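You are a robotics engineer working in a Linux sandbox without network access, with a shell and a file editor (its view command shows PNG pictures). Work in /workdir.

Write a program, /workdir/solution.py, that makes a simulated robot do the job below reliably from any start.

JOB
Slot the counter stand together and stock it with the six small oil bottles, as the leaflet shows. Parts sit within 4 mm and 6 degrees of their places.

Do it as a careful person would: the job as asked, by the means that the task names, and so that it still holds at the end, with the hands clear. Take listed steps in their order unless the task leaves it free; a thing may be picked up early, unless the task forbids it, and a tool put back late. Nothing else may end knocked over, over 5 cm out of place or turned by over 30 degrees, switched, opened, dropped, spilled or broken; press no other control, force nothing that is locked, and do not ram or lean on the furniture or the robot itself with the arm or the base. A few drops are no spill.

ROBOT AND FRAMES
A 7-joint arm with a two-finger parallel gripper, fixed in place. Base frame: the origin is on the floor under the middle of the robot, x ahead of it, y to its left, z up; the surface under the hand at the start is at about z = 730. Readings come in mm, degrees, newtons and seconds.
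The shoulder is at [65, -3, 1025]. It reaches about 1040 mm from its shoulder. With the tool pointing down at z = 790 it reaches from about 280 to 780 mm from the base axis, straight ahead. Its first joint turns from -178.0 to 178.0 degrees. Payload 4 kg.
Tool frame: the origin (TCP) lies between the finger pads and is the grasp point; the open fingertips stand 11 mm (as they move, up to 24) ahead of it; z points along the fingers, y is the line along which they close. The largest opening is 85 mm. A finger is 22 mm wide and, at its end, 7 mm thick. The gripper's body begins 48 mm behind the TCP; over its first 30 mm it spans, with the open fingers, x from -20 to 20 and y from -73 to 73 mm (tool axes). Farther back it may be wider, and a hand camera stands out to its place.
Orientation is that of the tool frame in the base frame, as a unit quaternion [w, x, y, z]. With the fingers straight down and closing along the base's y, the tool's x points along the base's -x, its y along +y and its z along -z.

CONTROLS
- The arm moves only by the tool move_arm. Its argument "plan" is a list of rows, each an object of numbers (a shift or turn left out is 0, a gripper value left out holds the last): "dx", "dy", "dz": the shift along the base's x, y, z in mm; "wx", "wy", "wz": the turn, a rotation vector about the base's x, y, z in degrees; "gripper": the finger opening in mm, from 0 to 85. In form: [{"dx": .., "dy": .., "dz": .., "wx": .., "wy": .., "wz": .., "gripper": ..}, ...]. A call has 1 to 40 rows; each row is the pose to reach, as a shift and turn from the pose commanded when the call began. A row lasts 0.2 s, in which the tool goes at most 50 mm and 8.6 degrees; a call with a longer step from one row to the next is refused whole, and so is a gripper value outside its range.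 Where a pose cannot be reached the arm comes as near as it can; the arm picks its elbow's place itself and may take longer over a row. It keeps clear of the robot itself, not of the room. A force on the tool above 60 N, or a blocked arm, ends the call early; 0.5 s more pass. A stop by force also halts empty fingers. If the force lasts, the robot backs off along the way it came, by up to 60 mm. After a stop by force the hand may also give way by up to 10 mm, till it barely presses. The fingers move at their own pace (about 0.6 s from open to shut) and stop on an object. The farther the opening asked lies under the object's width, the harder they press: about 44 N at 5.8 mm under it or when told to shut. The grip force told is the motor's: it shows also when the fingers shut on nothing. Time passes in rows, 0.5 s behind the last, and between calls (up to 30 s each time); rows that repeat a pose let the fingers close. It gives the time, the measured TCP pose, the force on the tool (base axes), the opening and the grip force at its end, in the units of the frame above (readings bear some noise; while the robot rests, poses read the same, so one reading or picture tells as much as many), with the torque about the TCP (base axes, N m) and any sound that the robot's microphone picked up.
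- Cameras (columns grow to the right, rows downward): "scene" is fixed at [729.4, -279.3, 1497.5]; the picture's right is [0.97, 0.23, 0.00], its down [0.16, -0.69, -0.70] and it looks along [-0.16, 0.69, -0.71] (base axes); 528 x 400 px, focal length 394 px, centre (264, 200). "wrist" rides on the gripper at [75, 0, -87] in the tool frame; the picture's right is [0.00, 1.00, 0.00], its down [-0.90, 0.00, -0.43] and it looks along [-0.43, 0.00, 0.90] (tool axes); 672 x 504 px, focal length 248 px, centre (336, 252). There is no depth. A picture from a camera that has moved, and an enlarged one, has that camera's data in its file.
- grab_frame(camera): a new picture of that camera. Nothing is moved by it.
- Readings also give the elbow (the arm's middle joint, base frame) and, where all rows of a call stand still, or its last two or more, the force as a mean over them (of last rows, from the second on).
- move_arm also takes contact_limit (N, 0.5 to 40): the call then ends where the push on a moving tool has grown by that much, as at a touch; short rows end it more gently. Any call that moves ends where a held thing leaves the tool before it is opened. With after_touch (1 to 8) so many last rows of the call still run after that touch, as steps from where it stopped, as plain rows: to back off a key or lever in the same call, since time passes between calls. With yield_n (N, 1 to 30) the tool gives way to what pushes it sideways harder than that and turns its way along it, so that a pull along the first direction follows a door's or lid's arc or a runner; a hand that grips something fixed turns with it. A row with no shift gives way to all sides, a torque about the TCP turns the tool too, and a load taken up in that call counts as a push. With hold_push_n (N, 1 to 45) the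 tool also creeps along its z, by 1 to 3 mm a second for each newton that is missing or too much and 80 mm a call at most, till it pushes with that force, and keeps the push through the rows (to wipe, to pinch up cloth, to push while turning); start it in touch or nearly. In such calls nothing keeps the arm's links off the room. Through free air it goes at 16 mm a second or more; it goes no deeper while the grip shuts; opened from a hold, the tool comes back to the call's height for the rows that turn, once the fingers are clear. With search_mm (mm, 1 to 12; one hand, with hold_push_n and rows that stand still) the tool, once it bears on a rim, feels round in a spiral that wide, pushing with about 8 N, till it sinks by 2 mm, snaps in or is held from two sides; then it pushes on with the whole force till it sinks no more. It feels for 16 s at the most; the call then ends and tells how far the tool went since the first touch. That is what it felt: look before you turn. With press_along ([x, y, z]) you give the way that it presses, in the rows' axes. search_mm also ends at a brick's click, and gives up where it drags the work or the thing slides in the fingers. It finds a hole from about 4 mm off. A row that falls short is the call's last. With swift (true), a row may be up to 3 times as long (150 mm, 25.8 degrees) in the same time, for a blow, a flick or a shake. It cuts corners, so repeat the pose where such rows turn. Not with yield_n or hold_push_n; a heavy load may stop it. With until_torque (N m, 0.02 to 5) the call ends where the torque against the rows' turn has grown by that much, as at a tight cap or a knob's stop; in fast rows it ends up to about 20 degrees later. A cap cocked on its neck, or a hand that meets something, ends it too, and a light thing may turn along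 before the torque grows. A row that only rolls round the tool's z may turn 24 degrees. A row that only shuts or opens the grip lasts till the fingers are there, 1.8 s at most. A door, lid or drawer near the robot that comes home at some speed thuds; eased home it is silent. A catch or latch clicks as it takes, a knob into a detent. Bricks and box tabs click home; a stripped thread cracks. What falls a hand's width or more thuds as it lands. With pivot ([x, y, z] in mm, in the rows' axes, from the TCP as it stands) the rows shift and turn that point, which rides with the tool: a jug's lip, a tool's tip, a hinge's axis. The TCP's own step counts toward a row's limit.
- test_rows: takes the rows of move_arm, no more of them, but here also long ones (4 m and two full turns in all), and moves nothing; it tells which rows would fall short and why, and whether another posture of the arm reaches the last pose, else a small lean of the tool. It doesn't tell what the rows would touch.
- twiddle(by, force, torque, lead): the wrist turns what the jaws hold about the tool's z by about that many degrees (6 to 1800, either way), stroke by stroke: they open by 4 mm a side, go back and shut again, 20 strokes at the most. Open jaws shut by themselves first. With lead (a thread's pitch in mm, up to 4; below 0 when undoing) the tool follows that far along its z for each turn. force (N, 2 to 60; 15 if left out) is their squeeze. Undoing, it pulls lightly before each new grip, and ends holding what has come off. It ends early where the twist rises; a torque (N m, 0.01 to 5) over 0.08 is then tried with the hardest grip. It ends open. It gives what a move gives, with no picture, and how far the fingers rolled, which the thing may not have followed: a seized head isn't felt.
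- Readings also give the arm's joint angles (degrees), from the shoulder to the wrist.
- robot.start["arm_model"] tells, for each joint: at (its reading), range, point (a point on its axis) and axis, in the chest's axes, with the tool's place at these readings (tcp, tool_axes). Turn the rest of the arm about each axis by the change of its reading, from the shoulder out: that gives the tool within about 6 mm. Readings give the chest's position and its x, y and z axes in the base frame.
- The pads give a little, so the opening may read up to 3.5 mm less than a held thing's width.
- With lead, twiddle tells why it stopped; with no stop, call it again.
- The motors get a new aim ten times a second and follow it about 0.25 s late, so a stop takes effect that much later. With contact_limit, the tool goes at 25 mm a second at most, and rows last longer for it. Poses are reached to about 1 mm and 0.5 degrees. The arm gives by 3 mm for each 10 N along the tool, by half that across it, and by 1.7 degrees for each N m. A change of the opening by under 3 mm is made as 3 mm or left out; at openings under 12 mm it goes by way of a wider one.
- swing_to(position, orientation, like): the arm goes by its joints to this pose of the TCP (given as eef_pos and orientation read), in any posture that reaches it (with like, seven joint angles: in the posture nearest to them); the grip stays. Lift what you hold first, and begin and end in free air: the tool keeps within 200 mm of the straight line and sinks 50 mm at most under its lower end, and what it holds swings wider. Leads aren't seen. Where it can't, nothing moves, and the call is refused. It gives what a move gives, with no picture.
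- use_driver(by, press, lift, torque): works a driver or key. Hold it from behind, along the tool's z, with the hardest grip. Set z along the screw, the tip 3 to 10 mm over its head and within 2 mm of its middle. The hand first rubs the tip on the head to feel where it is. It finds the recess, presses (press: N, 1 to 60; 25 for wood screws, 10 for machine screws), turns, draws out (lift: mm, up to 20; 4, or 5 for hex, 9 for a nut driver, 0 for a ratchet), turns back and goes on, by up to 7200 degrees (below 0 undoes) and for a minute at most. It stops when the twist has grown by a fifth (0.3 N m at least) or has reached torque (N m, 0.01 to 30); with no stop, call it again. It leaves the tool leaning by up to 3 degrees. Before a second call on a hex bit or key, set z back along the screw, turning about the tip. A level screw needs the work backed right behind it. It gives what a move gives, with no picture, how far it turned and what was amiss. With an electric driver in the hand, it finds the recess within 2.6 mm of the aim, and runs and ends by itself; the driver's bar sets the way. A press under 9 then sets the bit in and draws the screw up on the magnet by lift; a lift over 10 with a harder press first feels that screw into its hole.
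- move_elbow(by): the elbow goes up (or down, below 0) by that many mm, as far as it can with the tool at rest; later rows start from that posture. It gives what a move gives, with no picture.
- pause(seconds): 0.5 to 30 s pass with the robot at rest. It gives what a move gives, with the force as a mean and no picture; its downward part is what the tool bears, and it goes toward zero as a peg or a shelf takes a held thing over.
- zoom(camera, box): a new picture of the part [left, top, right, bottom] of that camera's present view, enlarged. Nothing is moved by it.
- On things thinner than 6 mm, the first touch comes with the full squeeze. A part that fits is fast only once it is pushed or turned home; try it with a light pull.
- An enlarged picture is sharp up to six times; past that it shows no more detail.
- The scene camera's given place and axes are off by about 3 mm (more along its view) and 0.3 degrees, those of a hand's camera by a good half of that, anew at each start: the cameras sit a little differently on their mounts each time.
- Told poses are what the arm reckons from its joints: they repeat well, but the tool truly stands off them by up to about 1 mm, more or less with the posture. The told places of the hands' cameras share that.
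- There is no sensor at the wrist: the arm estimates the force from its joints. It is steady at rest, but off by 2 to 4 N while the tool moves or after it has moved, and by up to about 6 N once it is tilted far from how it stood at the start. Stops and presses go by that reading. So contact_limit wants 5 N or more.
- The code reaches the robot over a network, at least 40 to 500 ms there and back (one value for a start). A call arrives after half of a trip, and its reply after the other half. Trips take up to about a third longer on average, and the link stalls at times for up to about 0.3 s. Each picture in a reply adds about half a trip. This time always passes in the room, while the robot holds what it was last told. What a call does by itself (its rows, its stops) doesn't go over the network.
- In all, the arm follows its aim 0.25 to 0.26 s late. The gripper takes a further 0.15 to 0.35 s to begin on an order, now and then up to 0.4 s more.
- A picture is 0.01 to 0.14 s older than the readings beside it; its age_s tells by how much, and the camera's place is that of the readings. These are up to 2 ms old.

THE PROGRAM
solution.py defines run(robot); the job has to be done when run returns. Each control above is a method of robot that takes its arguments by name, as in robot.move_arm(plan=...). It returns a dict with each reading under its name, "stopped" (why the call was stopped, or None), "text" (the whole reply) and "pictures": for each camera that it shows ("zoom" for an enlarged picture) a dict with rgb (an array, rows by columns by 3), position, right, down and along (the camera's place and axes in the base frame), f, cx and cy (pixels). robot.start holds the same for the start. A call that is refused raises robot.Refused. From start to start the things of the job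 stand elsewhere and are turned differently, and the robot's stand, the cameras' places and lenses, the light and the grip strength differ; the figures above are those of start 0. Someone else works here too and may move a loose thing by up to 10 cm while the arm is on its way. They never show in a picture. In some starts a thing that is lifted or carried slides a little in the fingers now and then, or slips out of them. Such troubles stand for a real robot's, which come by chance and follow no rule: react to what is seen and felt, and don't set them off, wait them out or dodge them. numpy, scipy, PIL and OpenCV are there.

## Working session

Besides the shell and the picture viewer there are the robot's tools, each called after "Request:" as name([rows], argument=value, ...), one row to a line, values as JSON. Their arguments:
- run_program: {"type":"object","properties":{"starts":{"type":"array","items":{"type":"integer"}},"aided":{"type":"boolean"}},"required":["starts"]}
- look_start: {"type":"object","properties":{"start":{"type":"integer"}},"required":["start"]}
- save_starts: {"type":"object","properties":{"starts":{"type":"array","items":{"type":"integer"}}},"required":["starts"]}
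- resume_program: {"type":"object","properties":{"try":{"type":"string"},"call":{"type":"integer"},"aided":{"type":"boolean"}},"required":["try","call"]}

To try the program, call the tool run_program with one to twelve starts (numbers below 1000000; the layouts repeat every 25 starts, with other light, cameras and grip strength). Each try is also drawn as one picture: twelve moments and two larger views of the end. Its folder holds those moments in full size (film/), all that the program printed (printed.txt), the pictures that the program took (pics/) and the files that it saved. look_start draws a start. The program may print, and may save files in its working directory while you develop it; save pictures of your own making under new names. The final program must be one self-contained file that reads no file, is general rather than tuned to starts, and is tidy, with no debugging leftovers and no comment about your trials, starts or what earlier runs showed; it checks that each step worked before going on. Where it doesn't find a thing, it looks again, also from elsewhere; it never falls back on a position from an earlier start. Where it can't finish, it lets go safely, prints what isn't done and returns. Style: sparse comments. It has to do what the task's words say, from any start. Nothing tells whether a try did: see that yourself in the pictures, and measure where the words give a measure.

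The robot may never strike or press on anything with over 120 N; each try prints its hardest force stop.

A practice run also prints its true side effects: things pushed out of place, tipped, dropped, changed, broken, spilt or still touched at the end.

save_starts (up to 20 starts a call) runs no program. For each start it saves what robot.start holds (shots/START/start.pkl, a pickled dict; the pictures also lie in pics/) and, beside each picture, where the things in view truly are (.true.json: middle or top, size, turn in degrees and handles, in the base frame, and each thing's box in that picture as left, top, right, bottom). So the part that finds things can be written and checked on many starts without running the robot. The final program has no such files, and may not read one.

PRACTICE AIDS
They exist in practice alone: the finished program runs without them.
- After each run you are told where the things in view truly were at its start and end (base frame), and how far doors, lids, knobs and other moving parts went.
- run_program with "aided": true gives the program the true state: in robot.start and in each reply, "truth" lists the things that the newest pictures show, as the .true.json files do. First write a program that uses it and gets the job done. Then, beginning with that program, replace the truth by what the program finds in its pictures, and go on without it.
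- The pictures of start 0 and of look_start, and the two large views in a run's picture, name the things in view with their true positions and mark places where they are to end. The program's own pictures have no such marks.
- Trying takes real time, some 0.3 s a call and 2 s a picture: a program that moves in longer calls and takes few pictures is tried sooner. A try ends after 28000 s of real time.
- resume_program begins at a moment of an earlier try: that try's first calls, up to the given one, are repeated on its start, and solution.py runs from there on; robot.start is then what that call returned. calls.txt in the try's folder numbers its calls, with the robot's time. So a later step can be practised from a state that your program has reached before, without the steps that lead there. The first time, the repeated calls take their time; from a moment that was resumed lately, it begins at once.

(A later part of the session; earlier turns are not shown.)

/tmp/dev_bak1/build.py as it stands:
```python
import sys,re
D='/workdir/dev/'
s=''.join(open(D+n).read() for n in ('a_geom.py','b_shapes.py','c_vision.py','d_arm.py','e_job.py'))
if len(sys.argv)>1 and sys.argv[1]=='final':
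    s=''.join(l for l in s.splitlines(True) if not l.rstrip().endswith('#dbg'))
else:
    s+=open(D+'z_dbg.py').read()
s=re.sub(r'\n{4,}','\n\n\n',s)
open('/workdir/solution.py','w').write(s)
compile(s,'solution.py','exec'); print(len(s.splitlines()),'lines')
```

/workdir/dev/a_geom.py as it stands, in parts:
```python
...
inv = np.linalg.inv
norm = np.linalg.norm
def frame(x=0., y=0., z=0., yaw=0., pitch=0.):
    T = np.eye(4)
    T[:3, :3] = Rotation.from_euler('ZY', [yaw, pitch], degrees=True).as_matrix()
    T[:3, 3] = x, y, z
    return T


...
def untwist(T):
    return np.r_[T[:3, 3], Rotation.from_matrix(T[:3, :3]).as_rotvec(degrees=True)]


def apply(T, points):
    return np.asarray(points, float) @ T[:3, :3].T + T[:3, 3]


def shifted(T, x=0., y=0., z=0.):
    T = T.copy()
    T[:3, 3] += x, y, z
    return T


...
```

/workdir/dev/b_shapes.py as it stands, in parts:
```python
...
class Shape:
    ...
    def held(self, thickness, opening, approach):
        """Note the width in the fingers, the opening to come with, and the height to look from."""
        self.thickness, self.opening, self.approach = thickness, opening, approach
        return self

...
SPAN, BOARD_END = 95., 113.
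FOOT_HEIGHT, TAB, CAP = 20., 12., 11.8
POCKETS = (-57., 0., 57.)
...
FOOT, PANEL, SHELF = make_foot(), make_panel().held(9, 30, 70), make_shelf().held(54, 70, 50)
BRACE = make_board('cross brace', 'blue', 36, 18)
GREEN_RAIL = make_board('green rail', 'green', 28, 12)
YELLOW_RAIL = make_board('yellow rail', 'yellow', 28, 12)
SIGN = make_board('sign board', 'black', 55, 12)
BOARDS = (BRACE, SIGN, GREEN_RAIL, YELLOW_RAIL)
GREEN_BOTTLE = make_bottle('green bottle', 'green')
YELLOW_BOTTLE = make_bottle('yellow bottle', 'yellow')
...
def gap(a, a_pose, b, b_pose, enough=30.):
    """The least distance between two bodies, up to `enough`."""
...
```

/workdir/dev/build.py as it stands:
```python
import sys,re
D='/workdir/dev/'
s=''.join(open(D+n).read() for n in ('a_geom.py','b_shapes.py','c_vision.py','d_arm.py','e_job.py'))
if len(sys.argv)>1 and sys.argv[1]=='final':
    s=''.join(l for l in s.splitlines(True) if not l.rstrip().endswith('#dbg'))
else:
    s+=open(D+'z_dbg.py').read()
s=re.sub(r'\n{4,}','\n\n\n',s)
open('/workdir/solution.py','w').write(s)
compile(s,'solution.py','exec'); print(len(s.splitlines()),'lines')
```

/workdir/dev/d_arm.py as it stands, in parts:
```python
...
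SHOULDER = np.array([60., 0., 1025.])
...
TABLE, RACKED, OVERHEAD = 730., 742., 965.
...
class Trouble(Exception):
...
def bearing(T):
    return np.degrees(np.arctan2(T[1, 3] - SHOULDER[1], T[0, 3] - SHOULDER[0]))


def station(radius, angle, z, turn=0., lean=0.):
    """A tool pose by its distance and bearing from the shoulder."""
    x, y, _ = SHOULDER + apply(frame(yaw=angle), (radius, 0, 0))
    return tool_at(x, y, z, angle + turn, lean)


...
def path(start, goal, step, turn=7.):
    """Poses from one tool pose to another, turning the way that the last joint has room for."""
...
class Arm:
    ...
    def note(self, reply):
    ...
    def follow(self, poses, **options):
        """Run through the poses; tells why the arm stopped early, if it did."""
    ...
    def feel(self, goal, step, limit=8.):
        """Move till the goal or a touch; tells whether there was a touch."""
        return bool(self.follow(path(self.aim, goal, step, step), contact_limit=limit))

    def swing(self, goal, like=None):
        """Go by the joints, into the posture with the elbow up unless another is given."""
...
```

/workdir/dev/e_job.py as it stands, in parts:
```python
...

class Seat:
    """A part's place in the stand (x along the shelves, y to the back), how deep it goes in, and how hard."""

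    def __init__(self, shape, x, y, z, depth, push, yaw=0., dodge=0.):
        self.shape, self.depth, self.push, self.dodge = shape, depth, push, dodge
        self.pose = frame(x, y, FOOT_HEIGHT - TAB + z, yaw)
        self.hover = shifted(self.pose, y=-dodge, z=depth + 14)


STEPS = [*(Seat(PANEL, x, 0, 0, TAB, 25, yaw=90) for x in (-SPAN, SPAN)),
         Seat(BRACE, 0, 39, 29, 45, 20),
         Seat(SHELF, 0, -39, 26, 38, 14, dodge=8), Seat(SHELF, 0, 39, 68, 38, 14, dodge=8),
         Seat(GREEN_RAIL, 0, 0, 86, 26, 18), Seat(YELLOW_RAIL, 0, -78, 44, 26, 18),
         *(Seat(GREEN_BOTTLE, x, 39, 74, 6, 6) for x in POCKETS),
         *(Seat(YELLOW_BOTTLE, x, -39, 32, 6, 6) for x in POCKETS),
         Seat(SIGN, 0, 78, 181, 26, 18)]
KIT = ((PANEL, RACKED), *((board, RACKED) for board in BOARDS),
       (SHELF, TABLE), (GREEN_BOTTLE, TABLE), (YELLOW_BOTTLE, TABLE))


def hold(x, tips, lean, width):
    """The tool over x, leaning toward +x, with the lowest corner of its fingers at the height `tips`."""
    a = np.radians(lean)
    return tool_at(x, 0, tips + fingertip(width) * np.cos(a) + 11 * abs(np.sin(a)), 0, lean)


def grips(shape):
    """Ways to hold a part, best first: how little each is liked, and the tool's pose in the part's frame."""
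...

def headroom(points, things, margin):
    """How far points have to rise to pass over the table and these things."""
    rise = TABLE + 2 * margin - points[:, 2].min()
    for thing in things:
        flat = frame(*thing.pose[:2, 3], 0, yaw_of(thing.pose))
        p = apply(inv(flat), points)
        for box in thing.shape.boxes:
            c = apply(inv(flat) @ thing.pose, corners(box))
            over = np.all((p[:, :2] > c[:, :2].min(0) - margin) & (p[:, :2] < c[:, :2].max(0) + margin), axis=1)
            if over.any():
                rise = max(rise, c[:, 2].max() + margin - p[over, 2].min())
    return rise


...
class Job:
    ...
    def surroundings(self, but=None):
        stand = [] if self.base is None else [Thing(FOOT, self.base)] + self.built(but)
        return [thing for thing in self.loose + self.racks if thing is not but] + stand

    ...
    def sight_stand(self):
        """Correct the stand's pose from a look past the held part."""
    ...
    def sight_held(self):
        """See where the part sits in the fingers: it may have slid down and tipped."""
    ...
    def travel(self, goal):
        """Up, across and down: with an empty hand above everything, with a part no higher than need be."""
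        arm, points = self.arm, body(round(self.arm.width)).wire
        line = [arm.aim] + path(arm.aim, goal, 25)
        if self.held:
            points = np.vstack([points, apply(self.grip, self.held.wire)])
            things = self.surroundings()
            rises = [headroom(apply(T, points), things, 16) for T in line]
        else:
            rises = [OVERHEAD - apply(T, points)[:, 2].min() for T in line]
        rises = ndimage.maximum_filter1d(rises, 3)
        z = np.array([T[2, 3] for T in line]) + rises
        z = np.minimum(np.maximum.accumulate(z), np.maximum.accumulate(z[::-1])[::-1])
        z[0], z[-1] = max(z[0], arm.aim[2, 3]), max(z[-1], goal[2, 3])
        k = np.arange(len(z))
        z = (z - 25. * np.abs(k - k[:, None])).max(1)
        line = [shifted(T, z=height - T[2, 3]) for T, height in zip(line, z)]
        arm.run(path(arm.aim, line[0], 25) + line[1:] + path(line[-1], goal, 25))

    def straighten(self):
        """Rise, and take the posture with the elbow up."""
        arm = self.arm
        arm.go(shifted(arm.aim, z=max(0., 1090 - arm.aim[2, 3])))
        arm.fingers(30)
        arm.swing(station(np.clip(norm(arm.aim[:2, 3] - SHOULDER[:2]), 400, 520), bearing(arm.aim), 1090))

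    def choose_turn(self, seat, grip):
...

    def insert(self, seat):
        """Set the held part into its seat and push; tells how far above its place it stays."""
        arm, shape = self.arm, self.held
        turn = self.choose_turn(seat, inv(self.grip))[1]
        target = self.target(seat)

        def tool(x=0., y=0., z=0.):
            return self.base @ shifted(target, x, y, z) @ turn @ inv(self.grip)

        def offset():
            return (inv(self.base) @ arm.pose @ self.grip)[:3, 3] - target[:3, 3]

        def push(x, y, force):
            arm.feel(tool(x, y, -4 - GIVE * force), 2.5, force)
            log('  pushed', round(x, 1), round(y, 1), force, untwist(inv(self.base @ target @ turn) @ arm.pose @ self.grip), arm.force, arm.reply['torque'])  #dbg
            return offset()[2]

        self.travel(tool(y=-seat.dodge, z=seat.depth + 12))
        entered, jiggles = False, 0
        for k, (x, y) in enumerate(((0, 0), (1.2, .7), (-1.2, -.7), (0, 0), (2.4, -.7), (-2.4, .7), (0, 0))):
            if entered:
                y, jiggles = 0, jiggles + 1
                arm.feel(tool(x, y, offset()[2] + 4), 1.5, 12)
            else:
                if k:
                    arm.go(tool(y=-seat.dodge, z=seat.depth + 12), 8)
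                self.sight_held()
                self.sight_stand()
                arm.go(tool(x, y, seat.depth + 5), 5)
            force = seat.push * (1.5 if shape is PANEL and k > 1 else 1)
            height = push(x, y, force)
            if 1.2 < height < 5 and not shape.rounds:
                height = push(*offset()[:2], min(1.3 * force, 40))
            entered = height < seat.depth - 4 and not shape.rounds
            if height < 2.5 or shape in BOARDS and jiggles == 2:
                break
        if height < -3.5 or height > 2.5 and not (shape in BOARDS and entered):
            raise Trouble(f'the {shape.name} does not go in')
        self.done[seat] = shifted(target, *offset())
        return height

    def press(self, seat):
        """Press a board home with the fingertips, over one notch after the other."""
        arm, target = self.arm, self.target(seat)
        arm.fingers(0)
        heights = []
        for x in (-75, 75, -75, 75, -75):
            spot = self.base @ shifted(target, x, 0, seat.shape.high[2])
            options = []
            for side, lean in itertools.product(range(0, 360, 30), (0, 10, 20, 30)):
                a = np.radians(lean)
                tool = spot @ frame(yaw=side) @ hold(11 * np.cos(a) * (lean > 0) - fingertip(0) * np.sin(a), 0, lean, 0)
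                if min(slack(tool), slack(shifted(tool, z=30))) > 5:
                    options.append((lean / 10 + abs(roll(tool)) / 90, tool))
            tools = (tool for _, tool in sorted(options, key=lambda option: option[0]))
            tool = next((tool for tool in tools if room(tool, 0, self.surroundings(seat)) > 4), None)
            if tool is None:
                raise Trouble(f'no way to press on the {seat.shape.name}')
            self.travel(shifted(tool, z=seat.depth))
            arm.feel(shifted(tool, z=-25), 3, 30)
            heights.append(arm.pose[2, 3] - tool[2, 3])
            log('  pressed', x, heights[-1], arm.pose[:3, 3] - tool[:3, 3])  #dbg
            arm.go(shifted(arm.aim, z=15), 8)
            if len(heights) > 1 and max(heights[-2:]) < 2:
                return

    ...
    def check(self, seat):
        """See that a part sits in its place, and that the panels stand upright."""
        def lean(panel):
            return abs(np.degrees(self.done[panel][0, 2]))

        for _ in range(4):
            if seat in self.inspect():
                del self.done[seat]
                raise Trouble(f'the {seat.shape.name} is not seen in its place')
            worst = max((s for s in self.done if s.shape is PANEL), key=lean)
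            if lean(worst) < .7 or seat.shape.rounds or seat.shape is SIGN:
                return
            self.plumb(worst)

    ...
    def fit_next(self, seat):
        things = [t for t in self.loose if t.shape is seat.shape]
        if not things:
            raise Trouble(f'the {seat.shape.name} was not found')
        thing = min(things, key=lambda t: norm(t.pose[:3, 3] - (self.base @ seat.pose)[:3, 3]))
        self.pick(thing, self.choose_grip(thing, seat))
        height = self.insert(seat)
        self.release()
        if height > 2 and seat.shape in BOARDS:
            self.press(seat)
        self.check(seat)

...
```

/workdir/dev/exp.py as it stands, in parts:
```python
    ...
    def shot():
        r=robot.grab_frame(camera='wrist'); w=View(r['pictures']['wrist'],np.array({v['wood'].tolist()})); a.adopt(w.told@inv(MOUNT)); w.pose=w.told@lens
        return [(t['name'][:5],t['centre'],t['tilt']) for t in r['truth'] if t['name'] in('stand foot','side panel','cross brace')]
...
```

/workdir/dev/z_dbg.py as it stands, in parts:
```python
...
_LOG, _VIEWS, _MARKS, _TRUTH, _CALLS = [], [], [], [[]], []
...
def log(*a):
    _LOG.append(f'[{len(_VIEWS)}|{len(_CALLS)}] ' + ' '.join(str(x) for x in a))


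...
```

```bash
cd /workdir && cat dev/exp.py dev/hd.py dev/vw.py; sed -n 50,60p runs/016_start1/calls.txt | cut -c1-200; sed -n 198,206p runs/016_start1/calls.txt | cut -c1-200; grep -n -E '^\[(17|18|19)\|' runs/016_start1/log.txt | cut -c1-220; ls /tmp/*.py
```

```text
# exp.py RUN VIEW body.py : experiment on the state of a saved view
import pickle,numpy as np,sys
V,M=pickle.load(open(f'/workdir/runs/{sys.argv[1]}/views.pkl','rb')); v=V[int(sys.argv[2])-1]
D='/workdir/dev/'
s=''.join(open(D+n).read() for n in ('a_geom.py','b_shapes.py','c_vision.py','d_arm.py','e_job.py','z_dbg.py'))
g=v['grip'].tolist() if v['grip'] is not None else None
s+=f'''
def run(robot):
    base=np.array({v['base'].tolist()}); grip=np.array({g}); lens=np.array({(np.linalg.inv(v['told'])@v['pose']).tolist()})
    a=Arm(robot); a.rest(); pics=[]
    def shot():
        r=robot.grab_frame(camera='wrist'); w=View(r['pictures']['wrist'],np.array({v['wood'].tolist()})); a.adopt(w.told@inv(MOUNT)); w.pose=w.told@lens
        return [(t['name'][:5],t['centre'],t['tilt']) for t in r['truth'] if t['name'] in('stand foot','side panel','cross brace')]
    shot(); a.aim=a.pose
'''+''.join('    '+l for l in open(sys.argv[3]))
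open('/workdir/solution.py','w').write(s)
exec(open('/workdir/dev/lib.py').read()); exec(src('a_geom.py','b_shapes.py','c_vision.py'))
import time
np.set_printoptions(precision=2,suppress=True,linewidth=170)
MOUNT=frame(75,0,-87,pitch=-25.5)@frame(yaw=90)
def load(run):
    V,M=pickle.load(open(glob.glob('/workdir/runs/'+run+'*')[0]+'/views.pkl','rb')); out=[None]
    for v in V:
        w=View.__new__(View); w.__dict__.update(v); w.rgb=cv2.imdecode(v['rgb'],1).astype(np.float32); w.hand=[Thing(body(round(v['width']) if 'width' in v else round(2*v['hand'][0][0][0][2]),False),v['told']@inv(MOUNT))]; out.append(w)
    return out,M
import sys,pickle,cv2,numpy as np
exec(open('/workdir/dev/lib.py').read())
run=glob.glob('/workdir/runs/'+sys.argv[1]+'*')[0]; nc=int(sys.argv[2]); sc=float(sys.argv[3])
V,M=pickle.load(open(run+'/views.pkl','rb')); ims=[]
for a in sys.argv[4:]:
    i=int(a.rstrip('r'))-1; im=cv2.imdecode(V[i]['rgb'],1); im=cv2.resize(im,None,fx=sc,fy=sc,interpolation=cv2.INTER_AREA if sc<1 else cv2.INTER_CUBIC)
    if not a.endswith('r'):
        for k,n,pose,px in M:
            if k==i:
                for p in px: cv2.circle(im,tuple(np.round(((p+.5)*sc-.5)*16).astype(int)),10,(0,255,255),-1,cv2.LINE_AA,4)
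    cv2.putText(im,str(i+1),(3,14),0,.5,(255,0,255)); ims.append(im)
mont(ims,nc)
50 108.8 s move_arm
51 110.4 s move_arm
52 112.3 s move_arm
53 113.3 s pause
54 113.4 s zoom
55 113.6 s zoom
56 113.8 s grab_frame
57 114.8 s move_arm
58 117.5 s move_arm
59 118.4 s move_arm
60 119.5 s pause
198 366.7 s move_arm
199 367.8 s pause
200 367.9 s zoom
201 368.0 s zoom
202 368.2 s grab_frame
203 369.3 s move_arm
204 373.5 s move_arm
205 374.6 s move_arm
206 377.9 s move_arm
53:[17|55]   in hand wide [-0.    0.2   0.02 -0.02  0.16 -0.15] err [ 1.3 -0.8  0.3] tilt 0
54:[17|55]   in hand [-0.    0.2   0.02 -0.02  0.16 -0.15] 1.0
55:[18|56]   stand [ 0.24 -0.52  0.    0.    0.   -0.03] 0.99
56:[18|57]       miss [-0.28 -0.47 -0.76] [ 0.1  -0.11 -0.14] F [ 0.1  0.4 -2.5] [0.08, -0.07, 0.16] j [43.9, 37.3, -7.5, 105.1, 12.3, 11.9, -7.2] 
57:[18|58]       miss [-0.68  0.03 29.69] [-0.   -0.41 -0.21] F [-1.6 -0.8 -2.9] [0.26, -0.23, 0.25] j [45.0, 37.9, -6.3, 105.6, 12.4, 10.5, -7.6] stopped in row 10: the force on the tool changed by as much as was asked;
58:[18|58]   pushed 0 0 25 [-0.03  0.1   9.43 -0.33 -0.25 -0.21] [-1.6 -0.8 -2.9] [0.26, -0.23, 0.25]
59:[18|59]       miss [ 0.62 -0.27  0.04] [0.07 0.47 0.44] F [-0.4  0.6 -4.4] [0.08, -0.32, 0.15] j [42.2, 36.7, -9.4, 104.2, 12.1, 13.9, -6.0] 
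/tmp/b.py
/tmp/r.py
```

```bash
cd /workdir && cat > /tmp/b.py <<'E'
seat=STEPS[0]
def tool(x=0,y=0,z=0): return base@shifted(seat.pose,x,y,z)@inv(grip)
def offs(): return untwist(inv(base@seat.pose)@a.pose@grip)
def rel():
    v=offs(); return np.array([-v[1],v[0],v[2],v[3],v[4],v[5]])
for x,y in [(x,0) for x in (0,-2,-1.5,-1,-.5,0,.5,1,1.5,2)]+[(0,y) for y in (-2,-1.5,-1,-.5,.5,1,1.5,2)]:
    a.follow(path(a.aim,tool(x,y,14),3)); p=rel()
    a.follow([tool(x,y,z) for z in (12,10,8,6,5)],contact_limit=12); q=rel()
    print(x,y,'above',p[:2],'at',q,'F',a.force)
    a.follow(path(a.aim,tool(x,y,14),3),contact_limit=12)
print(shot())
E
python dev/exp.py 016_start1 18 /tmp/b.py
```

```text
(no output)
```

Request:
resume_program(try="016_start1", call=56, aided=true)

```text
start 1: the program ran to its end; ended at 184 s after 57 calls; force stops 0; side effects: cs side0 is still touched; picture: runs/017_start1/film.png
truly, at the start (base frame, mm): stand foot middle [508.0, 387.0, 740.0], turned -37.0 degrees; side panel middle [395.0, 527.0, 845.0], turned -41.0 degrees; side panel middle [611.0, 246.0, 845.0], turned -45.0 degrees; cross brace middle [364.0, 554.0, 760.0], turned 49.0 degrees; yellow price rail middle [332.0, 582.0, 756.0], turned 49.0 degrees; green price rail middle [670.0, 187.0, 756.0], turned 45.0 degrees; sign board middle [641.0, 216.0, 769.0], turned 45.0 degrees; bottle shelf middle [219.0, 414.0, 736.0], turned -44.0 degrees; small palm oil bottle middle [249.0, 728.0, 788.0], turned -92.0 degrees; small palm oil bottle middle [204.0, 584.0, 788.0], turned -141.0 degrees; small palm oil bottle middle [429.0, 725.0, 788.0], turned 40.0 degrees; bottle shelf middle [432.0, 228.0, 736.0], turned -45.0 degrees; small coconut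 oil bottle middle [667.0, 77.0, 788.0], turned 178.0 degrees; small coconut oil bottle middle [752.0, 141.0, 788.0], turned -125.0 degrees; small coconut oil bottle middle [811.0, 351.0, 788.0], turned 85.0 degrees; board holder middle [641.0, 216.0, 742.0], turned -45.0 degrees
truly, at the end (base frame, mm): stand foot middle [506.0, 386.0, 740.0], turned -36.0 degrees; side panel middle [433.0, 446.0, 856.0], turned -37.0 degrees; side panel middle [611.0, 246.0, 845.0], turned -45.0 degrees; cross brace middle [364.0, 554.0, 760.0], turned 49.0 degrees; yellow price rail middle [332.0, 582.0, 756.0], turned 49.0 degrees; green price rail middle [670.0, 187.0, 756.0], turned 45.0 degrees; sign board middle [641.0, 216.0, 769.0], turned 45.0 degrees; bottle shelf middle [219.0, 414.0, 736.0], turned -44.0 degrees; small palm oil bottle middle [249.0, 728.0, 788.0], turned -92.0 degrees; small palm oil bottle middle [204.0, 584.0, 788.0], turned -141.0 degrees; small palm oil bottle middle [429.0, 725.0, 788.0], turned 40.0 degrees; bottle shelf middle [432.0, 228.0, 736.0], turned -45.0 degrees; small coconut oil bottle middle [667.0, 77.0, 788.0], turned 178.0 degrees; small coconut oil bottle middle [752.0, 141.0, 788.0], turned -125.0 degrees; small coconut oil bottle middle [811.0, 351.0, 788.0], turned 85.0 degrees; board holder middle [364.0, 554.0, 742.0], turned -41.0 degrees
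0 0 above [-0.1  -0.05] at [ 0.27  0.44 10.12 -0.12 -0.51 -0.03] F [-2.6 -3.2  5.7]
-2 0 above [-2.36  0.22] at [-1.75  1.15 11.73 -0.14 -0.25  0.07] F [-0.4 -0.8 -1.7]
-1.5 0 above [-2.22 -0.39] at [-0.65  0.92 12.03 -0.15 -0.4   0.33] F [-1.4 -2.7  8. ]
-1 0 above [-1.28 -0.51] at [-0.91  0.25 11.53  0.09 -0.23  0.22] F [ 0.1 -0.7 -1.5]
-0.5 0 above [-0.69 -0.24] at [ 0.19  0.11  6.74 -0.42  0.08 -0.31] F [ 2.  -0.1  1.7]
0 0 above [-0.41 -0.35] at [-0.27 -0.84 10.74  0.1  -0.08 -0.04] F [-4.1 -2.5  7.1]
0.5 0 above [-0.07 -0.36] at [-0.09 -1.08 10.74  0.1  -0.08 -0.04] F [-4. -2.  8.]
1 0 above [ 0.93 -0.41] at [ 0.93  0.69 11.73 -0.13 -0.35 -0.19] F [-3.5 -2.3  7.7]
1.5 0 above [ 0.99 -0.44] at [ 1.3   0.5  11.62 -0.07 -0.41 -0.02] F [-3.5 -1.6  7.3]
2 0 above [ 1.59 -0.74] at [ 2.56  0.77 11.63 -0.17 -0.36 -0.04] F [-4.3 -2.5  7.9]
0 -2 above [ 0.47 -2.13] at [ 0.32 -0.91 11.43 -0.17 -0.36 -0.04] F [-3.7 -2.   9.1]
0 -1.5 above [ 0.13 -2.31] at [-0.27 -1.56  6.35 -0.04  0.14 -0.12] F [-2.7  1.   0.4]
0 -1 above [ 0.59 -1.59] at [ 0.05 -0.72 10.53  0.07 -0.2  -0.15] F [-3.3 -2.7  6.2]
0 -0.5 above [ 0.15 -1.12] at [ 0.09 -1.05 10.64 -0.13 -0.1  -0.19] F [-3.3 -3.6  6.7]
0 0.5 above [-0.25  0.58] at [-0.01  1.4  11.53 -0.15 -0.4   0.33] F [-3.2 -1.9  6.8]
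0 1 above [-0.14  0.49] at [ 0.18  1.78 11.63 -0.12 -0.28  0.44] F [-4.1 -2.7  7.5]
0 1.5 above [0.18 1.06] at [ 0.34  2.4  11.73 -0.12 -0.28  0.44] F [-3.9 -2.5  7.4]
0 2 above [-0.35  1.55] at [ 0.67  3.24 11.32 -0.12 -0.51 -0.03] F [-3.8 -2.   7.2]
[('stand', [506.0, 386.0, 740.0], 0), ('side ', [433.0, 446.0, 856.0], 0), ('side ', [611.0, 246.0, 845.0], 0), ('cross', [364.0, 554.0, 760.0], 0)]
```

```bash
cd /workdir && cat > /tmp/b.py <<'E'
seat=STEPS[0]
def tool(x=0,y=0,z=0): return base@shifted(seat.pose,x,y,z)@inv(grip)
def offs(): return untwist(inv(base@seat.pose)@a.pose@grip)
def rel():
    v=offs(); return np.array([-v[1],v[0],v[2],v[3],v[4],v[5]])
def helix(x,y,z0,z1,r,n=40):
    return [tool(x+r*np.cos(k*np.pi/4),y+r*np.sin(k*np.pi/4),z0+(z1-z0)*k/n) for k in range(1,n+1)]
for x,y in [(0,0),(1,0),(-1,.5),(0,-1),(.7,.7)]:
    a.follow(path(a.aim,tool(x,y,14),3)); p=rel(); t=a.reply['time']
    s=a.follow(helix(x,y,13,5,1.5),contact_limit=15); q=rel()
    print('helix',x,y,'above',p[:2],'at',q,'F',a.force,s,a.reply['time']-t)
    a.follow(path(a.aim,tool(q[0],q[1],14),3),contact_limit=12)
print(shot()[0])
for x,y in [(0,0),(1,0),(-1,.5),(0,-1),(.7,.7)]:
    a.follow(path(a.aim,tool(x,y,13),3)); p=rel(); t=a.reply['time']
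    r=robot.move_arm(plan=[{}]*5,hold_push_n=12,search_mm=3,press_along=[0,0,-1]); a.note(r); a.aim=a.pose; q=rel()
    print('search',x,y,'above',p[:2],'at',q,'F',a.force,r['stopped'],a.reply['time']-t)
    a.follow(path(a.aim,tool(q[0],q[1],14),3),contact_limit=20)
print(r['text'])
print(shot()[0])
E
python dev/exp.py 016_start1 18 /tmp/b.py
```

```text
(no output)
```

Request:
resume_program(try="016_start1", call=56, aided=true)

```text
start 1: the program ran to its end; ended at 250 s after 34 calls; force stops 0; side effects: cs side0 is still touched; picture: runs/018_start1/film.png
truly, at the start (base frame, mm): stand foot middle [508.0, 387.0, 740.0], turned -37.0 degrees; side panel middle [395.0, 527.0, 845.0], turned -41.0 degrees; side panel middle [611.0, 246.0, 845.0], turned -45.0 degrees; cross brace middle [364.0, 554.0, 760.0], turned 49.0 degrees; yellow price rail middle [332.0, 582.0, 756.0], turned 49.0 degrees; green price rail middle [670.0, 187.0, 756.0], turned 45.0 degrees; sign board middle [641.0, 216.0, 769.0], turned 45.0 degrees; bottle shelf middle [219.0, 414.0, 736.0], turned -44.0 degrees; small palm oil bottle middle [249.0, 728.0, 788.0], turned -92.0 degrees; small palm oil bottle middle [204.0, 584.0, 788.0], turned -141.0 degrees; small palm oil bottle middle [429.0, 725.0, 788.0], turned 40.0 degrees; bottle shelf middle [432.0, 228.0, 736.0], turned -45.0 degrees; small coconut oil bottle middle [667.0, 77.0, 788.0], turned 178.0 degrees; small coconut oil bottle middle [752.0, 141.0, 788.0], turned -125.0 degrees; small coconut oil bottle middle [811.0, 351.0, 788.0], turned 85.0 degrees; board holder middle [641.0, 216.0, 742.0], turned -45.0 degrees
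truly, at the end (base frame, mm): stand foot middle [507.0, 387.0, 740.0], turned -36.0 degrees; side panel middle [430.0, 442.0, 851.0], turned -37.0 degrees; side panel middle [611.0, 246.0, 845.0], turned -45.0 degrees; cross brace middle [364.0, 554.0, 760.0], turned 49.0 degrees; yellow price rail middle [332.0, 582.0, 756.0], turned 49.0 degrees; green price rail middle [670.0, 187.0, 756.0], turned 45.0 degrees; sign board middle [641.0, 216.0, 769.0], turned 45.0 degrees; bottle shelf middle [219.0, 414.0, 736.0], turned -44.0 degrees; small palm oil bottle middle [249.0, 728.0, 788.0], turned -92.0 degrees; small palm oil bottle middle [204.0, 584.0, 788.0], turned -141.0 degrees; small palm oil bottle middle [429.0, 725.0, 788.0], turned 40.0 degrees; bottle shelf middle [432.0, 228.0, 736.0], turned -45.0 degrees; small coconut oil bottle middle [667.0, 77.0, 788.0], turned 178.0 degrees; small coconut oil bottle middle [752.0, 141.0, 788.0], turned -125.0 degrees; small coconut oil bottle middle [811.0, 351.0, 788.0], turned 85.0 degrees; board holder middle [364.0, 554.0, 742.0], turned -41.0 degrees
helix 0 0 above [-0.43  0.58] at [ 0.2  -0.33  6.23  0.08 -0.13  0.49] F [-1.3  1.   0.1] None 8.5
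helix 1 0 above [1.07 0.37] at [ 0.87  0.01  5.94  0.15 -0.05  0.4 ] F [-2.3  1.9  1. ] None 8.600000000000009
helix -1 0.5 above [-0.34  0.69] at [ 0.12 -0.03  6.03  0.01 -0.07  0.31] F [-1.8 -0.4  1.2] None 8.599999999999994
helix 0 -1 above [ 0.5  -0.54] at [ 0.39 -0.91  5.53  0.04 -0.08  0.21] F [-1.9  1.1  1.5] None 8.799999999999983
helix 0.7 0.7 above [0.23 0.91] at [0.92 0.14 5.84 0.09 0.02 0.23] F [-2.2  1.1  1.1] None 8.599999999999994
('stand', [509.0, 387.0, 740.0], 0)
search 0 0 above [ 0.17 -0.  ] at [ 1.15  0.1  -1.43 -0.11 -0.35  0.86] F [1.8 3.4 2.2] None 17.80000000000001
search 1 0 above [ 1.53 -4.23] at [ 1.73 -3.2  -1.62  0.93 -0.34 -0.21] F [-2.3  0.1 -1.8] stopped in row 5: it sank and bears again, or is held from two sides; the commanded pose is now the measured one 5.099999999999994
search -1 0.5 above [-1.85  0.74] at [-0.92  2.51  6.46  0.25 -0.63 -0.69] F [-1.3  2.6  4.8] None 17.400000000000006
search 0 -1 above [ 2.93 -3.82] at [ 5.63 -6.86 -2.12 -1.53  2.41  1.06] F [-0.8 -0.2 -1.7] stopped in row 5: it sank and bears again, or is held from two sides; the commanded pose is now the measured one 9.099999999999994
search 0.7 0.7 above [1.16 1.08] at [ 1.32  4.06  6.07 -0.37 -0.25  1.07] F [-0.5  0.8  3.7] None 17.299999999999983
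time: 248.2
eef_pos: [435.8, 449.4, 825.9]
orientation: [-0.102, 0.866, 0.445, 0.204]
force: [-0.5, 0.8, 3.7]
mean force: [-0.87, -1.42, 5.32]
torque: [-0.14, -0.41, -0.01]
gripper_width: 8.8
grasp_force: 39.9
joint angles: [44.0, 38.7, -7.1, 104.8, 11.3, 10.6, -4.7]
elbow: [253.1, 178.0, 1354.1]
joints allow a turn about the tool's z of: [240.0, -230.0]
the tool went since the first touch: [0.6, 1.0, -4.4]
chest position: [-0.1, -0.2, 1024.9]
chest axes: [[1.0, 0.0, 0.0001], [0.0, 1.0, 0.0001], [-0.0001, -0.0001, 1.0]]
('stand', [507.0, 387.0, 740.0], 0)
```

```bash
cd /workdir && cat > /tmp/b.py <<'E'
seat=STEPS[2]
turn=frame(yaw=0 if (inv(base)@a.pose@grip)[0,0]>0 else 180)
def tool(x=0,y=0,z=0): return base@shifted(seat.pose,x,y,z)@turn@inv(grip)
def rel():
    T=inv(base)@a.pose@grip@inv(turn); return untwist(shifted(T,*-seat.pose[:3,3]))
def helix(x,y,z0,z1,r,n=40):
    return [tool(x+r*np.cos(k*np.pi/4),y+r*np.sin(k*np.pi/4),z0+(z1-z0)*k/n) for k in range(1,n+1)]
def tr(): return [(c,t) for n,c,t in shot()[1:]]
for x,y in [(0,0),(1,0),(-1,.5),(0,-1),(.7,.7),(-1.5,-.5)]:
    a.follow(path(a.aim,tool(x,y,48),3)); p=rel(); print('--',x,y,'above',p[:2])
    for z0,z1,n in ((47,39,24),(39,29,8),(29,21,40),(20,12,40)):
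        s=a.follow(helix(x,y,z0,z1,1.5,n),contact_limit=15); q=rel()
        print(z1,'at',q,'F',a.force,(s or '')[:20])
    print(tr())
    a.follow(helix(q[0],q[1],q[2],48,.5,24),contact_limit=12)
print(shot())
E
python dev/exp.py 016_start1 60 /tmp/b.py
```

```text
(no output)
```

Request:
resume_program(try="016_start1", call=202, aided=true)

```text
start 1: the program ran to its end; ended at 559 s after 45 calls; force stops 0; side effects: cs brace is still touched; picture: runs/019_start1/film.png
truly, at the start (base frame, mm): stand foot middle [508.0, 387.0, 740.0], turned -37.0 degrees; side panel middle [395.0, 527.0, 845.0], turned -41.0 degrees; side panel middle [611.0, 246.0, 845.0], turned -45.0 degrees; cross brace middle [364.0, 554.0, 760.0], turned 49.0 degrees; yellow price rail middle [332.0, 582.0, 756.0], turned 49.0 degrees; green price rail middle [670.0, 187.0, 756.0], turned 45.0 degrees; sign board middle [641.0, 216.0, 769.0], turned 45.0 degrees; bottle shelf middle [219.0, 414.0, 736.0], turned -44.0 degrees; small palm oil bottle middle [249.0, 728.0, 788.0], turned -92.0 degrees; small palm oil bottle middle [204.0, 584.0, 788.0], turned -141.0 degrees; small palm oil bottle middle [429.0, 725.0, 788.0], turned 40.0 degrees; bottle shelf middle [432.0, 228.0, 736.0], turned -45.0 degrees; small coconut oil bottle middle [667.0, 77.0, 788.0], turned 178.0 degrees; small coconut oil bottle middle [752.0, 141.0, 788.0], turned -125.0 degrees; small coconut oil bottle middle [811.0, 351.0, 788.0], turned 85.0 degrees; board holder middle [641.0, 216.0, 742.0], turned -45.0 degrees
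truly, at the end (base frame, mm): stand foot middle [503.0, 385.0, 740.0], turned -38.0 degrees; side panel middle [418.0, 444.0, 862.0], turned -38.0 degrees; side panel middle [579.0, 326.0, 842.0], turned -38.0 degrees; cross brace middle [522.0, 417.0, 824.0], turned -37.0 degrees; yellow price rail middle [332.0, 581.0, 756.0], turned 49.0 degrees; green price rail middle [670.0, 187.0, 756.0], turned 45.0 degrees; sign board middle [640.0, 217.0, 769.0], turned 45.0 degrees; bottle shelf middle [219.0, 414.0, 736.0], turned -44.0 degrees; small palm oil bottle middle [249.0, 728.0, 788.0], turned -92.0 degrees; small palm oil bottle middle [204.0, 584.0, 788.0], turned -141.0 degrees; small palm oil bottle middle [429.0, 725.0, 788.0], turned 40.0 degrees; bottle shelf middle [432.0, 228.0, 736.0], turned -45.0 degrees; small coconut oil bottle middle [667.0, 77.0, 788.0], turned 178.0 degrees; small coconut oil bottle middle [752.0, 141.0, 788.0], turned -125.0 degrees; small coconut oil bottle middle [811.0, 351.0, 788.0], turned 85.0 degrees; board holder middle [364.0, 554.0, 742.0], turned -41.0 degrees
-- 0 0 above [2.3  0.74]
39 at [ 2.96  1.18 48.05 -0.04 -0.03 -0.01] F [ 0.3 -2.1 13.3] 
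29 at [-1.58  0.63 36.57  0.21 -0.32 -0.23] F [-4.3  0.6 10.9] 
21 at [-0.95  1.35 35.76  0.26 -0.16 -0.08] F [-6.3 -2.4 21.6] 
12 at [ 0.01  0.41 12.93 -0.17  0.31  0.12] F [-0.8  2.6  1.3] 
[([427.0, 441.0, 842.0], 2), ([576.0, 328.0, 842.0], 0), ([524.0, 416.0, 788.0], 0)]
-- 1 0 above [1.01 0.34]
39 at [ 2.57 -0.34 39.1  -0.16 -0.07  0.08] F [-0.1  0.2 -2.4] 
29 at [ 1.81  0.95 30.69  0.06  0.13 -0.21] F [ 1.2  1.7 -0.3] 
21 at [ 1.9   0.48 23.87 -0.05  0.45 -0.23] F [0.2 1.7 1.8] 
12 at [ 3.08  0.43 14.47 -0.19  0.52 -0.25] F [1.2 1.5 2.3] 
[([431.0, 443.0, 850.0], 4), ([577.0, 325.0, 842.0], 0), ([526.0, 414.0, 790.0], 2)]
-- -1 0.5 above [-0.86  0.14]
39 at [ 0.6  -0.13 38.84 -0.11 -0.17 -0.02] F [ 0.   0.5 -2.3] 
29 at [ 0.34  0.05 28.54 -0.11 -0.17 -0.02] F [ 0.3  0.1 -2.3] 
21 at [-0.33  0.03 21.9  -0.19  0.42  0.01] F [-0.4 -1.1  0. ] 
12 at [ 1.65  0.4  18.31  0.13  0.27 -0.2 ] F [-0.5 -2.9  7. ] 
[([429.0, 440.0, 854.0], 4), ([576.0, 327.0, 842.0], 1), ([525.0, 415.0, 793.0], 3)]
-- 0 -1 above [ 0.38 -1.09]
39 at [ 1.53 -1.6  38.19 -0.13 -0.17  0.09] F [ 0.8  0.7 -2.6] 
29 at [ 1.81 -1.22 30.22 -0.07 -0.64 -0.02] F [-0.7  1.4  1.1] 
21 at [ 0.77 -0.74 21.47 -0.1   0.19 -0.13] F [0.1 1.1 0.1] 
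12 at [ 1.22 -0.69 14.35 -0.21  0.52 -0.14] F [0.8 1.  4.2] 
[([428.0, 444.0, 850.0], 4), ([575.0, 327.0, 842.0], 1), ([524.0, 415.0, 790.0], 2)]
-- 0.7 0.7 above [0.8  0.06]
39 at [ 2.69  0.06 38.7  -0.24 -0.09 -0.15] F [-0.2 -0.4 -2. ] 
29 at [ 2.66  0.09 28.51 -0.11 -0.17 -0.02] F [ 0.1  0.2 -2. ] 
21 at [ 1.61  0.35 21.28 -0.11  0.19 -0.02] F [-1.3 -0.3 -2.1] 
12 at [ 1.38  0.71 13.55 -0.29  0.75 -0.11] F [-0.8  0.4  2.6] 
[([428.0, 445.0, 849.0], 3), ([575.0, 327.0, 842.0], 1), ([525.0, 415.0, 789.0], 2)]
-- -1.5 -0.5 above [-2.17 -0.37]
39 at [-0.36 -0.97 39.62 -0.13  0.2   0.13] F [-1.6 -0.1 -2.2] 
29 at [-0.24 -1.13 28.82 -0.13  0.2   0.13] F [-0.4  0.7 -2.2] 
21 at [-1.41 -0.76 24.35  0.03 -0.24  0.  ] F [-1.6 -0.1  4.2] 
12 at [-2.7   0.53 19.94  0.12 -0.09 -0.1 ] F [-4.1 -1.3 12. ] 
[([421.0, 449.0, 846.0], 5), ([577.0, 325.0, 842.0], 1), ([522.0, 417.0, 796.0], 4)]
[('stand', [503.0, 385.0, 740.0], 0), ('side ', [418.0, 444.0, 862.0], 5), ('side ', [579.0, 326.0, 842.0], 1), ('cross', [522.0, 417.0, 824.0], 6)]
```

```bash
cd /workdir && cat > /tmp/b.py <<'E'
seat=STEPS[2]
turn=frame(yaw=0 if (inv(base)@a.pose@grip)[0,0]>0 else 180)
def tool(x=0,y=0,z=0): return base@shifted(seat.pose,x,y,z)@turn@inv(grip)
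def rel():
    T=inv(base)@a.pose@grip@inv(turn); return untwist(shifted(T,*-seat.pose[:3,3]))
def helix(x,y,z0,z1,r,n=40):
    return [tool(x+r*np.cos(k*np.pi/4),y+r*np.sin(k*np.pi/4),z0+(z1-z0)*k/n) for k in range(1,n+1)]
def tr(): return [((apply(inv(base),c)[::2]+(0,730)).round().tolist(),t) for n,c,t in shot()[1:]]
print(rel(),tr())
x=y=0
for z0,z1,n in ((57,52,8),(52,47,8),(47,39,24),(39,29,8),(29,21,40),(20,12,40),(12,-2,16)):
    s=a.follow(helix(x,y,z0,z1,1.5,n),contact_limit=15); q=rel()
    print(z1,'at',q[:3],'F',a.force,(s or '')[:20],tr())
    if a.force[2]>8: break
E
python dev/exp.py 016_start1 60 /tmp/b.py
```

```text
(no output)
```

Request:
resume_program(try="016_start1", call=202, aided=true)

```text
start 1: the program ran to its end; ended at 390 s after 13 calls; force stops 0; side effects: cs brace is still touched; picture: runs/020_start1/film.png
truly, at the start (base frame, mm): stand foot middle [508.0, 387.0, 740.0], turned -37.0 degrees; side panel middle [395.0, 527.0, 845.0], turned -41.0 degrees; side panel middle [611.0, 246.0, 845.0], turned -45.0 degrees; cross brace middle [364.0, 554.0, 760.0], turned 49.0 degrees; yellow price rail middle [332.0, 582.0, 756.0], turned 49.0 degrees; green price rail middle [670.0, 187.0, 756.0], turned 45.0 degrees; sign board middle [641.0, 216.0, 769.0], turned 45.0 degrees; bottle shelf middle [219.0, 414.0, 736.0], turned -44.0 degrees; small palm oil bottle middle [249.0, 728.0, 788.0], turned -92.0 degrees; small palm oil bottle middle [204.0, 584.0, 788.0], turned -141.0 degrees; small palm oil bottle middle [429.0, 725.0, 788.0], turned 40.0 degrees; bottle shelf middle [432.0, 228.0, 736.0], turned -45.0 degrees; small coconut oil bottle middle [667.0, 77.0, 788.0], turned 178.0 degrees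; small coconut oil bottle middle [752.0, 141.0, 788.0], turned -125.0 degrees; small coconut oil bottle middle [811.0, 351.0, 788.0], turned 85.0 degrees; board holder middle [641.0, 216.0, 742.0], turned -45.0 degrees
truly, at the end (base frame, mm): stand foot middle [500.0, 385.0, 740.0], turned -37.0 degrees; side panel middle [426.0, 441.0, 842.0], turned -37.0 degrees; side panel middle [574.0, 329.0, 842.0], turned -37.0 degrees; cross brace middle [524.0, 416.0, 799.0], turned -37.0 degrees; yellow price rail middle [332.0, 581.0, 756.0], turned 49.0 degrees; green price rail middle [670.0, 187.0, 756.0], turned 45.0 degrees; sign board middle [640.0, 217.0, 769.0], turned 45.0 degrees; bottle shelf middle [219.0, 414.0, 736.0], turned -44.0 degrees; small palm oil bottle middle [249.0, 728.0, 788.0], turned -92.0 degrees; small palm oil bottle middle [204.0, 584.0, 788.0], turned -141.0 degrees; small palm oil bottle middle [429.0, 725.0, 788.0], turned 40.0 degrees; bottle shelf middle [432.0, 228.0, 736.0], turned -45.0 degrees; small coconut oil bottle middle [667.0, 77.0, 788.0], turned 178.0 degrees; small coconut oil bottle middle [752.0, 141.0, 788.0], turned -125.0 degrees; small coconut oil bottle middle [811.0, 351.0, 788.0], turned 85.0 degrees; board holder middle [364.0, 554.0, 742.0], turned -41.0 degrees
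[ 0.01  0.5  66.33  0.24  0.17  0.27] [([-95.0, 842.0], 0), ([93.0, 850.0], 1), ([1.0, 837.0], 0)]
52 at [-0.32  1.15 54.23] F [-0.2  2.9  1.6]  [([-93.0, 842.0], 1), ([93.0, 846.0], 3), ([1.0, 825.0], 2)]
47 at [ 0.04  1.29 49.09] F [-0.5  2.7  2.1]  [([-92.0, 842.0], 2), ([92.0, 845.0], 3), ([1.0, 820.0], 2)]
39 at [ 0.85  0.03 41.26] F [0.6 0.8 2.6]  [([-90.0, 842.0], 3), ([94.0, 844.0], 2), ([2.0, 812.0], 1)]
29 at [ 0.69  0.19 32.66] F [-0.7  0.2  5.7]  [([-90.0, 842.0], 3), ([93.0, 843.0], 2), ([1.0, 804.0], 0)]
21 at [-0.37  0.23 27.49] F [-3.2  1.   9. ]  [([-93.0, 842.0], 1), ([93.0, 842.0], 2), ([1.0, 799.0], 3)]
```

```bash
cd /workdir && cp -r dev /tmp/dev_bak2 && python - <<'E'
import re
p='dev/e_job.py'; s=open(p).read()
a=s.index('class Seat:'); b=s.index('KIT =')
s=s[:a]+'''class Seat:
    """A part's place in the stand (x along the shelves, y to the back), and the heights where it enters a gap."""

    def __init__(self, shape, x, y, z, entries, yaw=0., dodge=0.):
        self.shape, self.entries, self.depth, self.dodge = shape, entries, max(entries), dodge
        self.pose = frame(x, y, FOOT_HEIGHT - TAB + z, yaw)
        self.hover = shifted(self.pose, y=-dodge, z=self.depth + 14)

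    def way_down(self, z, radius):
        """Offsets along a narrow helix, which is slow at the entries, so that no edge sticks on a rim."""
        offsets = []
        while z > 0:
            z = max(0., z - (.2 if any(-5.5 < z - entry < 2 for entry in self.entries) else 1.))
            angle, r = len(offsets) * np.pi / 4, radius * min(1., z / 2)
            offsets.append((r * np.cos(angle), r * np.sin(angle), z))
        return offsets


FORK = (26, 14, 12)
STEPS = [*(Seat(PANEL, x, 0, 0, (TAB,), yaw=90) for x in (-SPAN, SPAN)),
         Seat(BRACE, 0, 39, 29, (45, 27, 18)),
         Seat(SHELF, 0, -39, 26, (38, 6), dodge=8), Seat(SHELF, 0, 39, 68, (38, 6), dodge=8),
         Seat(GREEN_RAIL, 0, 0, 86, FORK), Seat(YELLOW_RAIL, 0, -78, 44, FORK),
         *(Seat(GREEN_BOTTLE, x, 39, 74, (6,)) for x in POCKETS),
         *(Seat(YELLOW_BOTTLE, x, -39, 32, (6,)) for x in POCKETS),
         Seat(SIGN, 0, 78, 181, FORK)]
'''+s[b:]
a=s.index('    def insert(self, seat):'); b=s.index('    def press(self, seat):')
s=s[:a]+'''    def insert(self, seat):
        """Ease the held part into its seat; tells how far above its place it stays."""
        arm, shape = self.arm, self.held
        turn = self.choose_turn(seat, inv(self.grip))[1]
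        target = self.target(seat)

        def tool(x=0., y=0., z=0.):
            return self.base @ shifted(target, x, y, z) @ turn @ inv(self.grip)

        def offset():
            return (inv(self.base) @ arm.pose @ self.grip)[:3, 3] - target[:3, 3]

        def ease(z, radius):
            poses = [tool(*step) for step in seat.way_down(z, radius)]
            for k in range(0, len(poses), 20):
                stopped = arm.follow(poses[k:k + 20], contact_limit=8)
                log('    eased', radius, offset(), 'lag', round(arm.pose[2, 3] - arm.aim[2, 3], 1), arm.force, bool(stopped))  #dbg
                if stopped or arm.pose[2, 3] > arm.aim[2, 3] + 3.5:
                    return

        self.travel(tool(y=-seat.dodge, z=seat.depth + 12))
        self.sight_held()
        self.sight_stand()
        for radius in (1.4, 2., 1.4, 2.6, 1.4, 3.2):
            top = min(offset()[2], seat.depth) + 3
            arm.feel(tool(z=top), 3)
            ease(top, radius)
            if offset()[2] < 4:
                arm.feel(tool(z=-10), 1.5, 6 if shape.rounds else 10)
                log('  pushed', untwist(inv(self.base @ target @ turn) @ arm.pose @ self.grip), arm.force, arm.reply['torque'])  #dbg
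            if offset()[2] < 2:
                break
            arm.follow([shifted(arm.pose, z=.5)])
            log('  CAUGHT', shape.name, offset())  #dbg
            self.sight_held()
            if offset()[2] < 2:
                break
        height = offset()[2]
        if height < -3.5 or height > 2.5 and not (shape in BOARDS and height < seat.depth - 4):
            raise Trouble(f'the {shape.name} does not go in')
        self.done[seat] = shifted(target, *offset())
        return height

'''+s[b:]
s=s.replace('''        if self.held:
            points = np.vstack([points, apply(self.grip, self.held.wire)])
            things = self.surroundings()
            rises = [headroom(apply(T, points), things, 16) for T in line]
        else:
            rises = [OVERHEAD - apply(T, points)[:, 2].min() for T in line]
''','''        if self.held:
            points = np.vstack([points, apply(self.grip, self.held.wire)])
        things, floor = self.surroundings(), TABLE + 32 if self.held else OVERHEAD
        rises = [headroom(apply(T, points), things, floor) for T in line]
''')
s=s.replace('''def headroom(points, things, margin):
    """How far points have to rise to pass over the table and these things."""
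    rise = TABLE + 2 * margin - points[:, 2].min()''','''def headroom(points, things, floor, margin=16.):
    """How far points have to rise to pass over a height and these things."""
    rise = floor - points[:, 2].min()''')
s=s.replace('''        thing = min(things, key=lambda t: norm(t.pose[:3, 3] - (self.base @ seat.pose)[:3, 3]))
''','''        thing = min(things, key=lambda t: norm(t.pose[:3, 3] - (self.base @ seat.pose)[:3, 3]))
        self.straighten()
''')
s=s.replace("arm.swing(station(np.clip(norm(arm.aim[:2, 3] - SHOULDER[:2]), 400, 520), bearing(arm.aim), 1090))","arm.swing(station(480, bearing(arm.aim), 1090))")
s=s.replace('''            if lean(worst) < .7 or seat.shape.rounds or seat.shape is SIGN:
                return''','''            log('  lean', round(lean(worst), 1), built_truth(self))  #dbg
            if lean(worst) < 1 or seat.shape is not BRACE:
                return''')
open(p,'w').write(s)
open('dev/z_dbg.py','a').write('''

def built_truth(job):
    out = []
    for t in _TRUTH[-1]:
        p = apply(inv(job.base), t['centre'])
        if t['name'] in _NAMES and t['name'] != 'stand foot' and 'bottle' not in t['name'][-6:] and abs(p[0]) < 125 and abs(p[1]) < 95:
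            out.append(f"{t['name'][:2]}({p[0]:.0f},{t['centre'][2]:.0f})t{t['tilt']}")
    return ' '.join(out)
''')
E
python dev/build.py
```

```text
1408 lines
```

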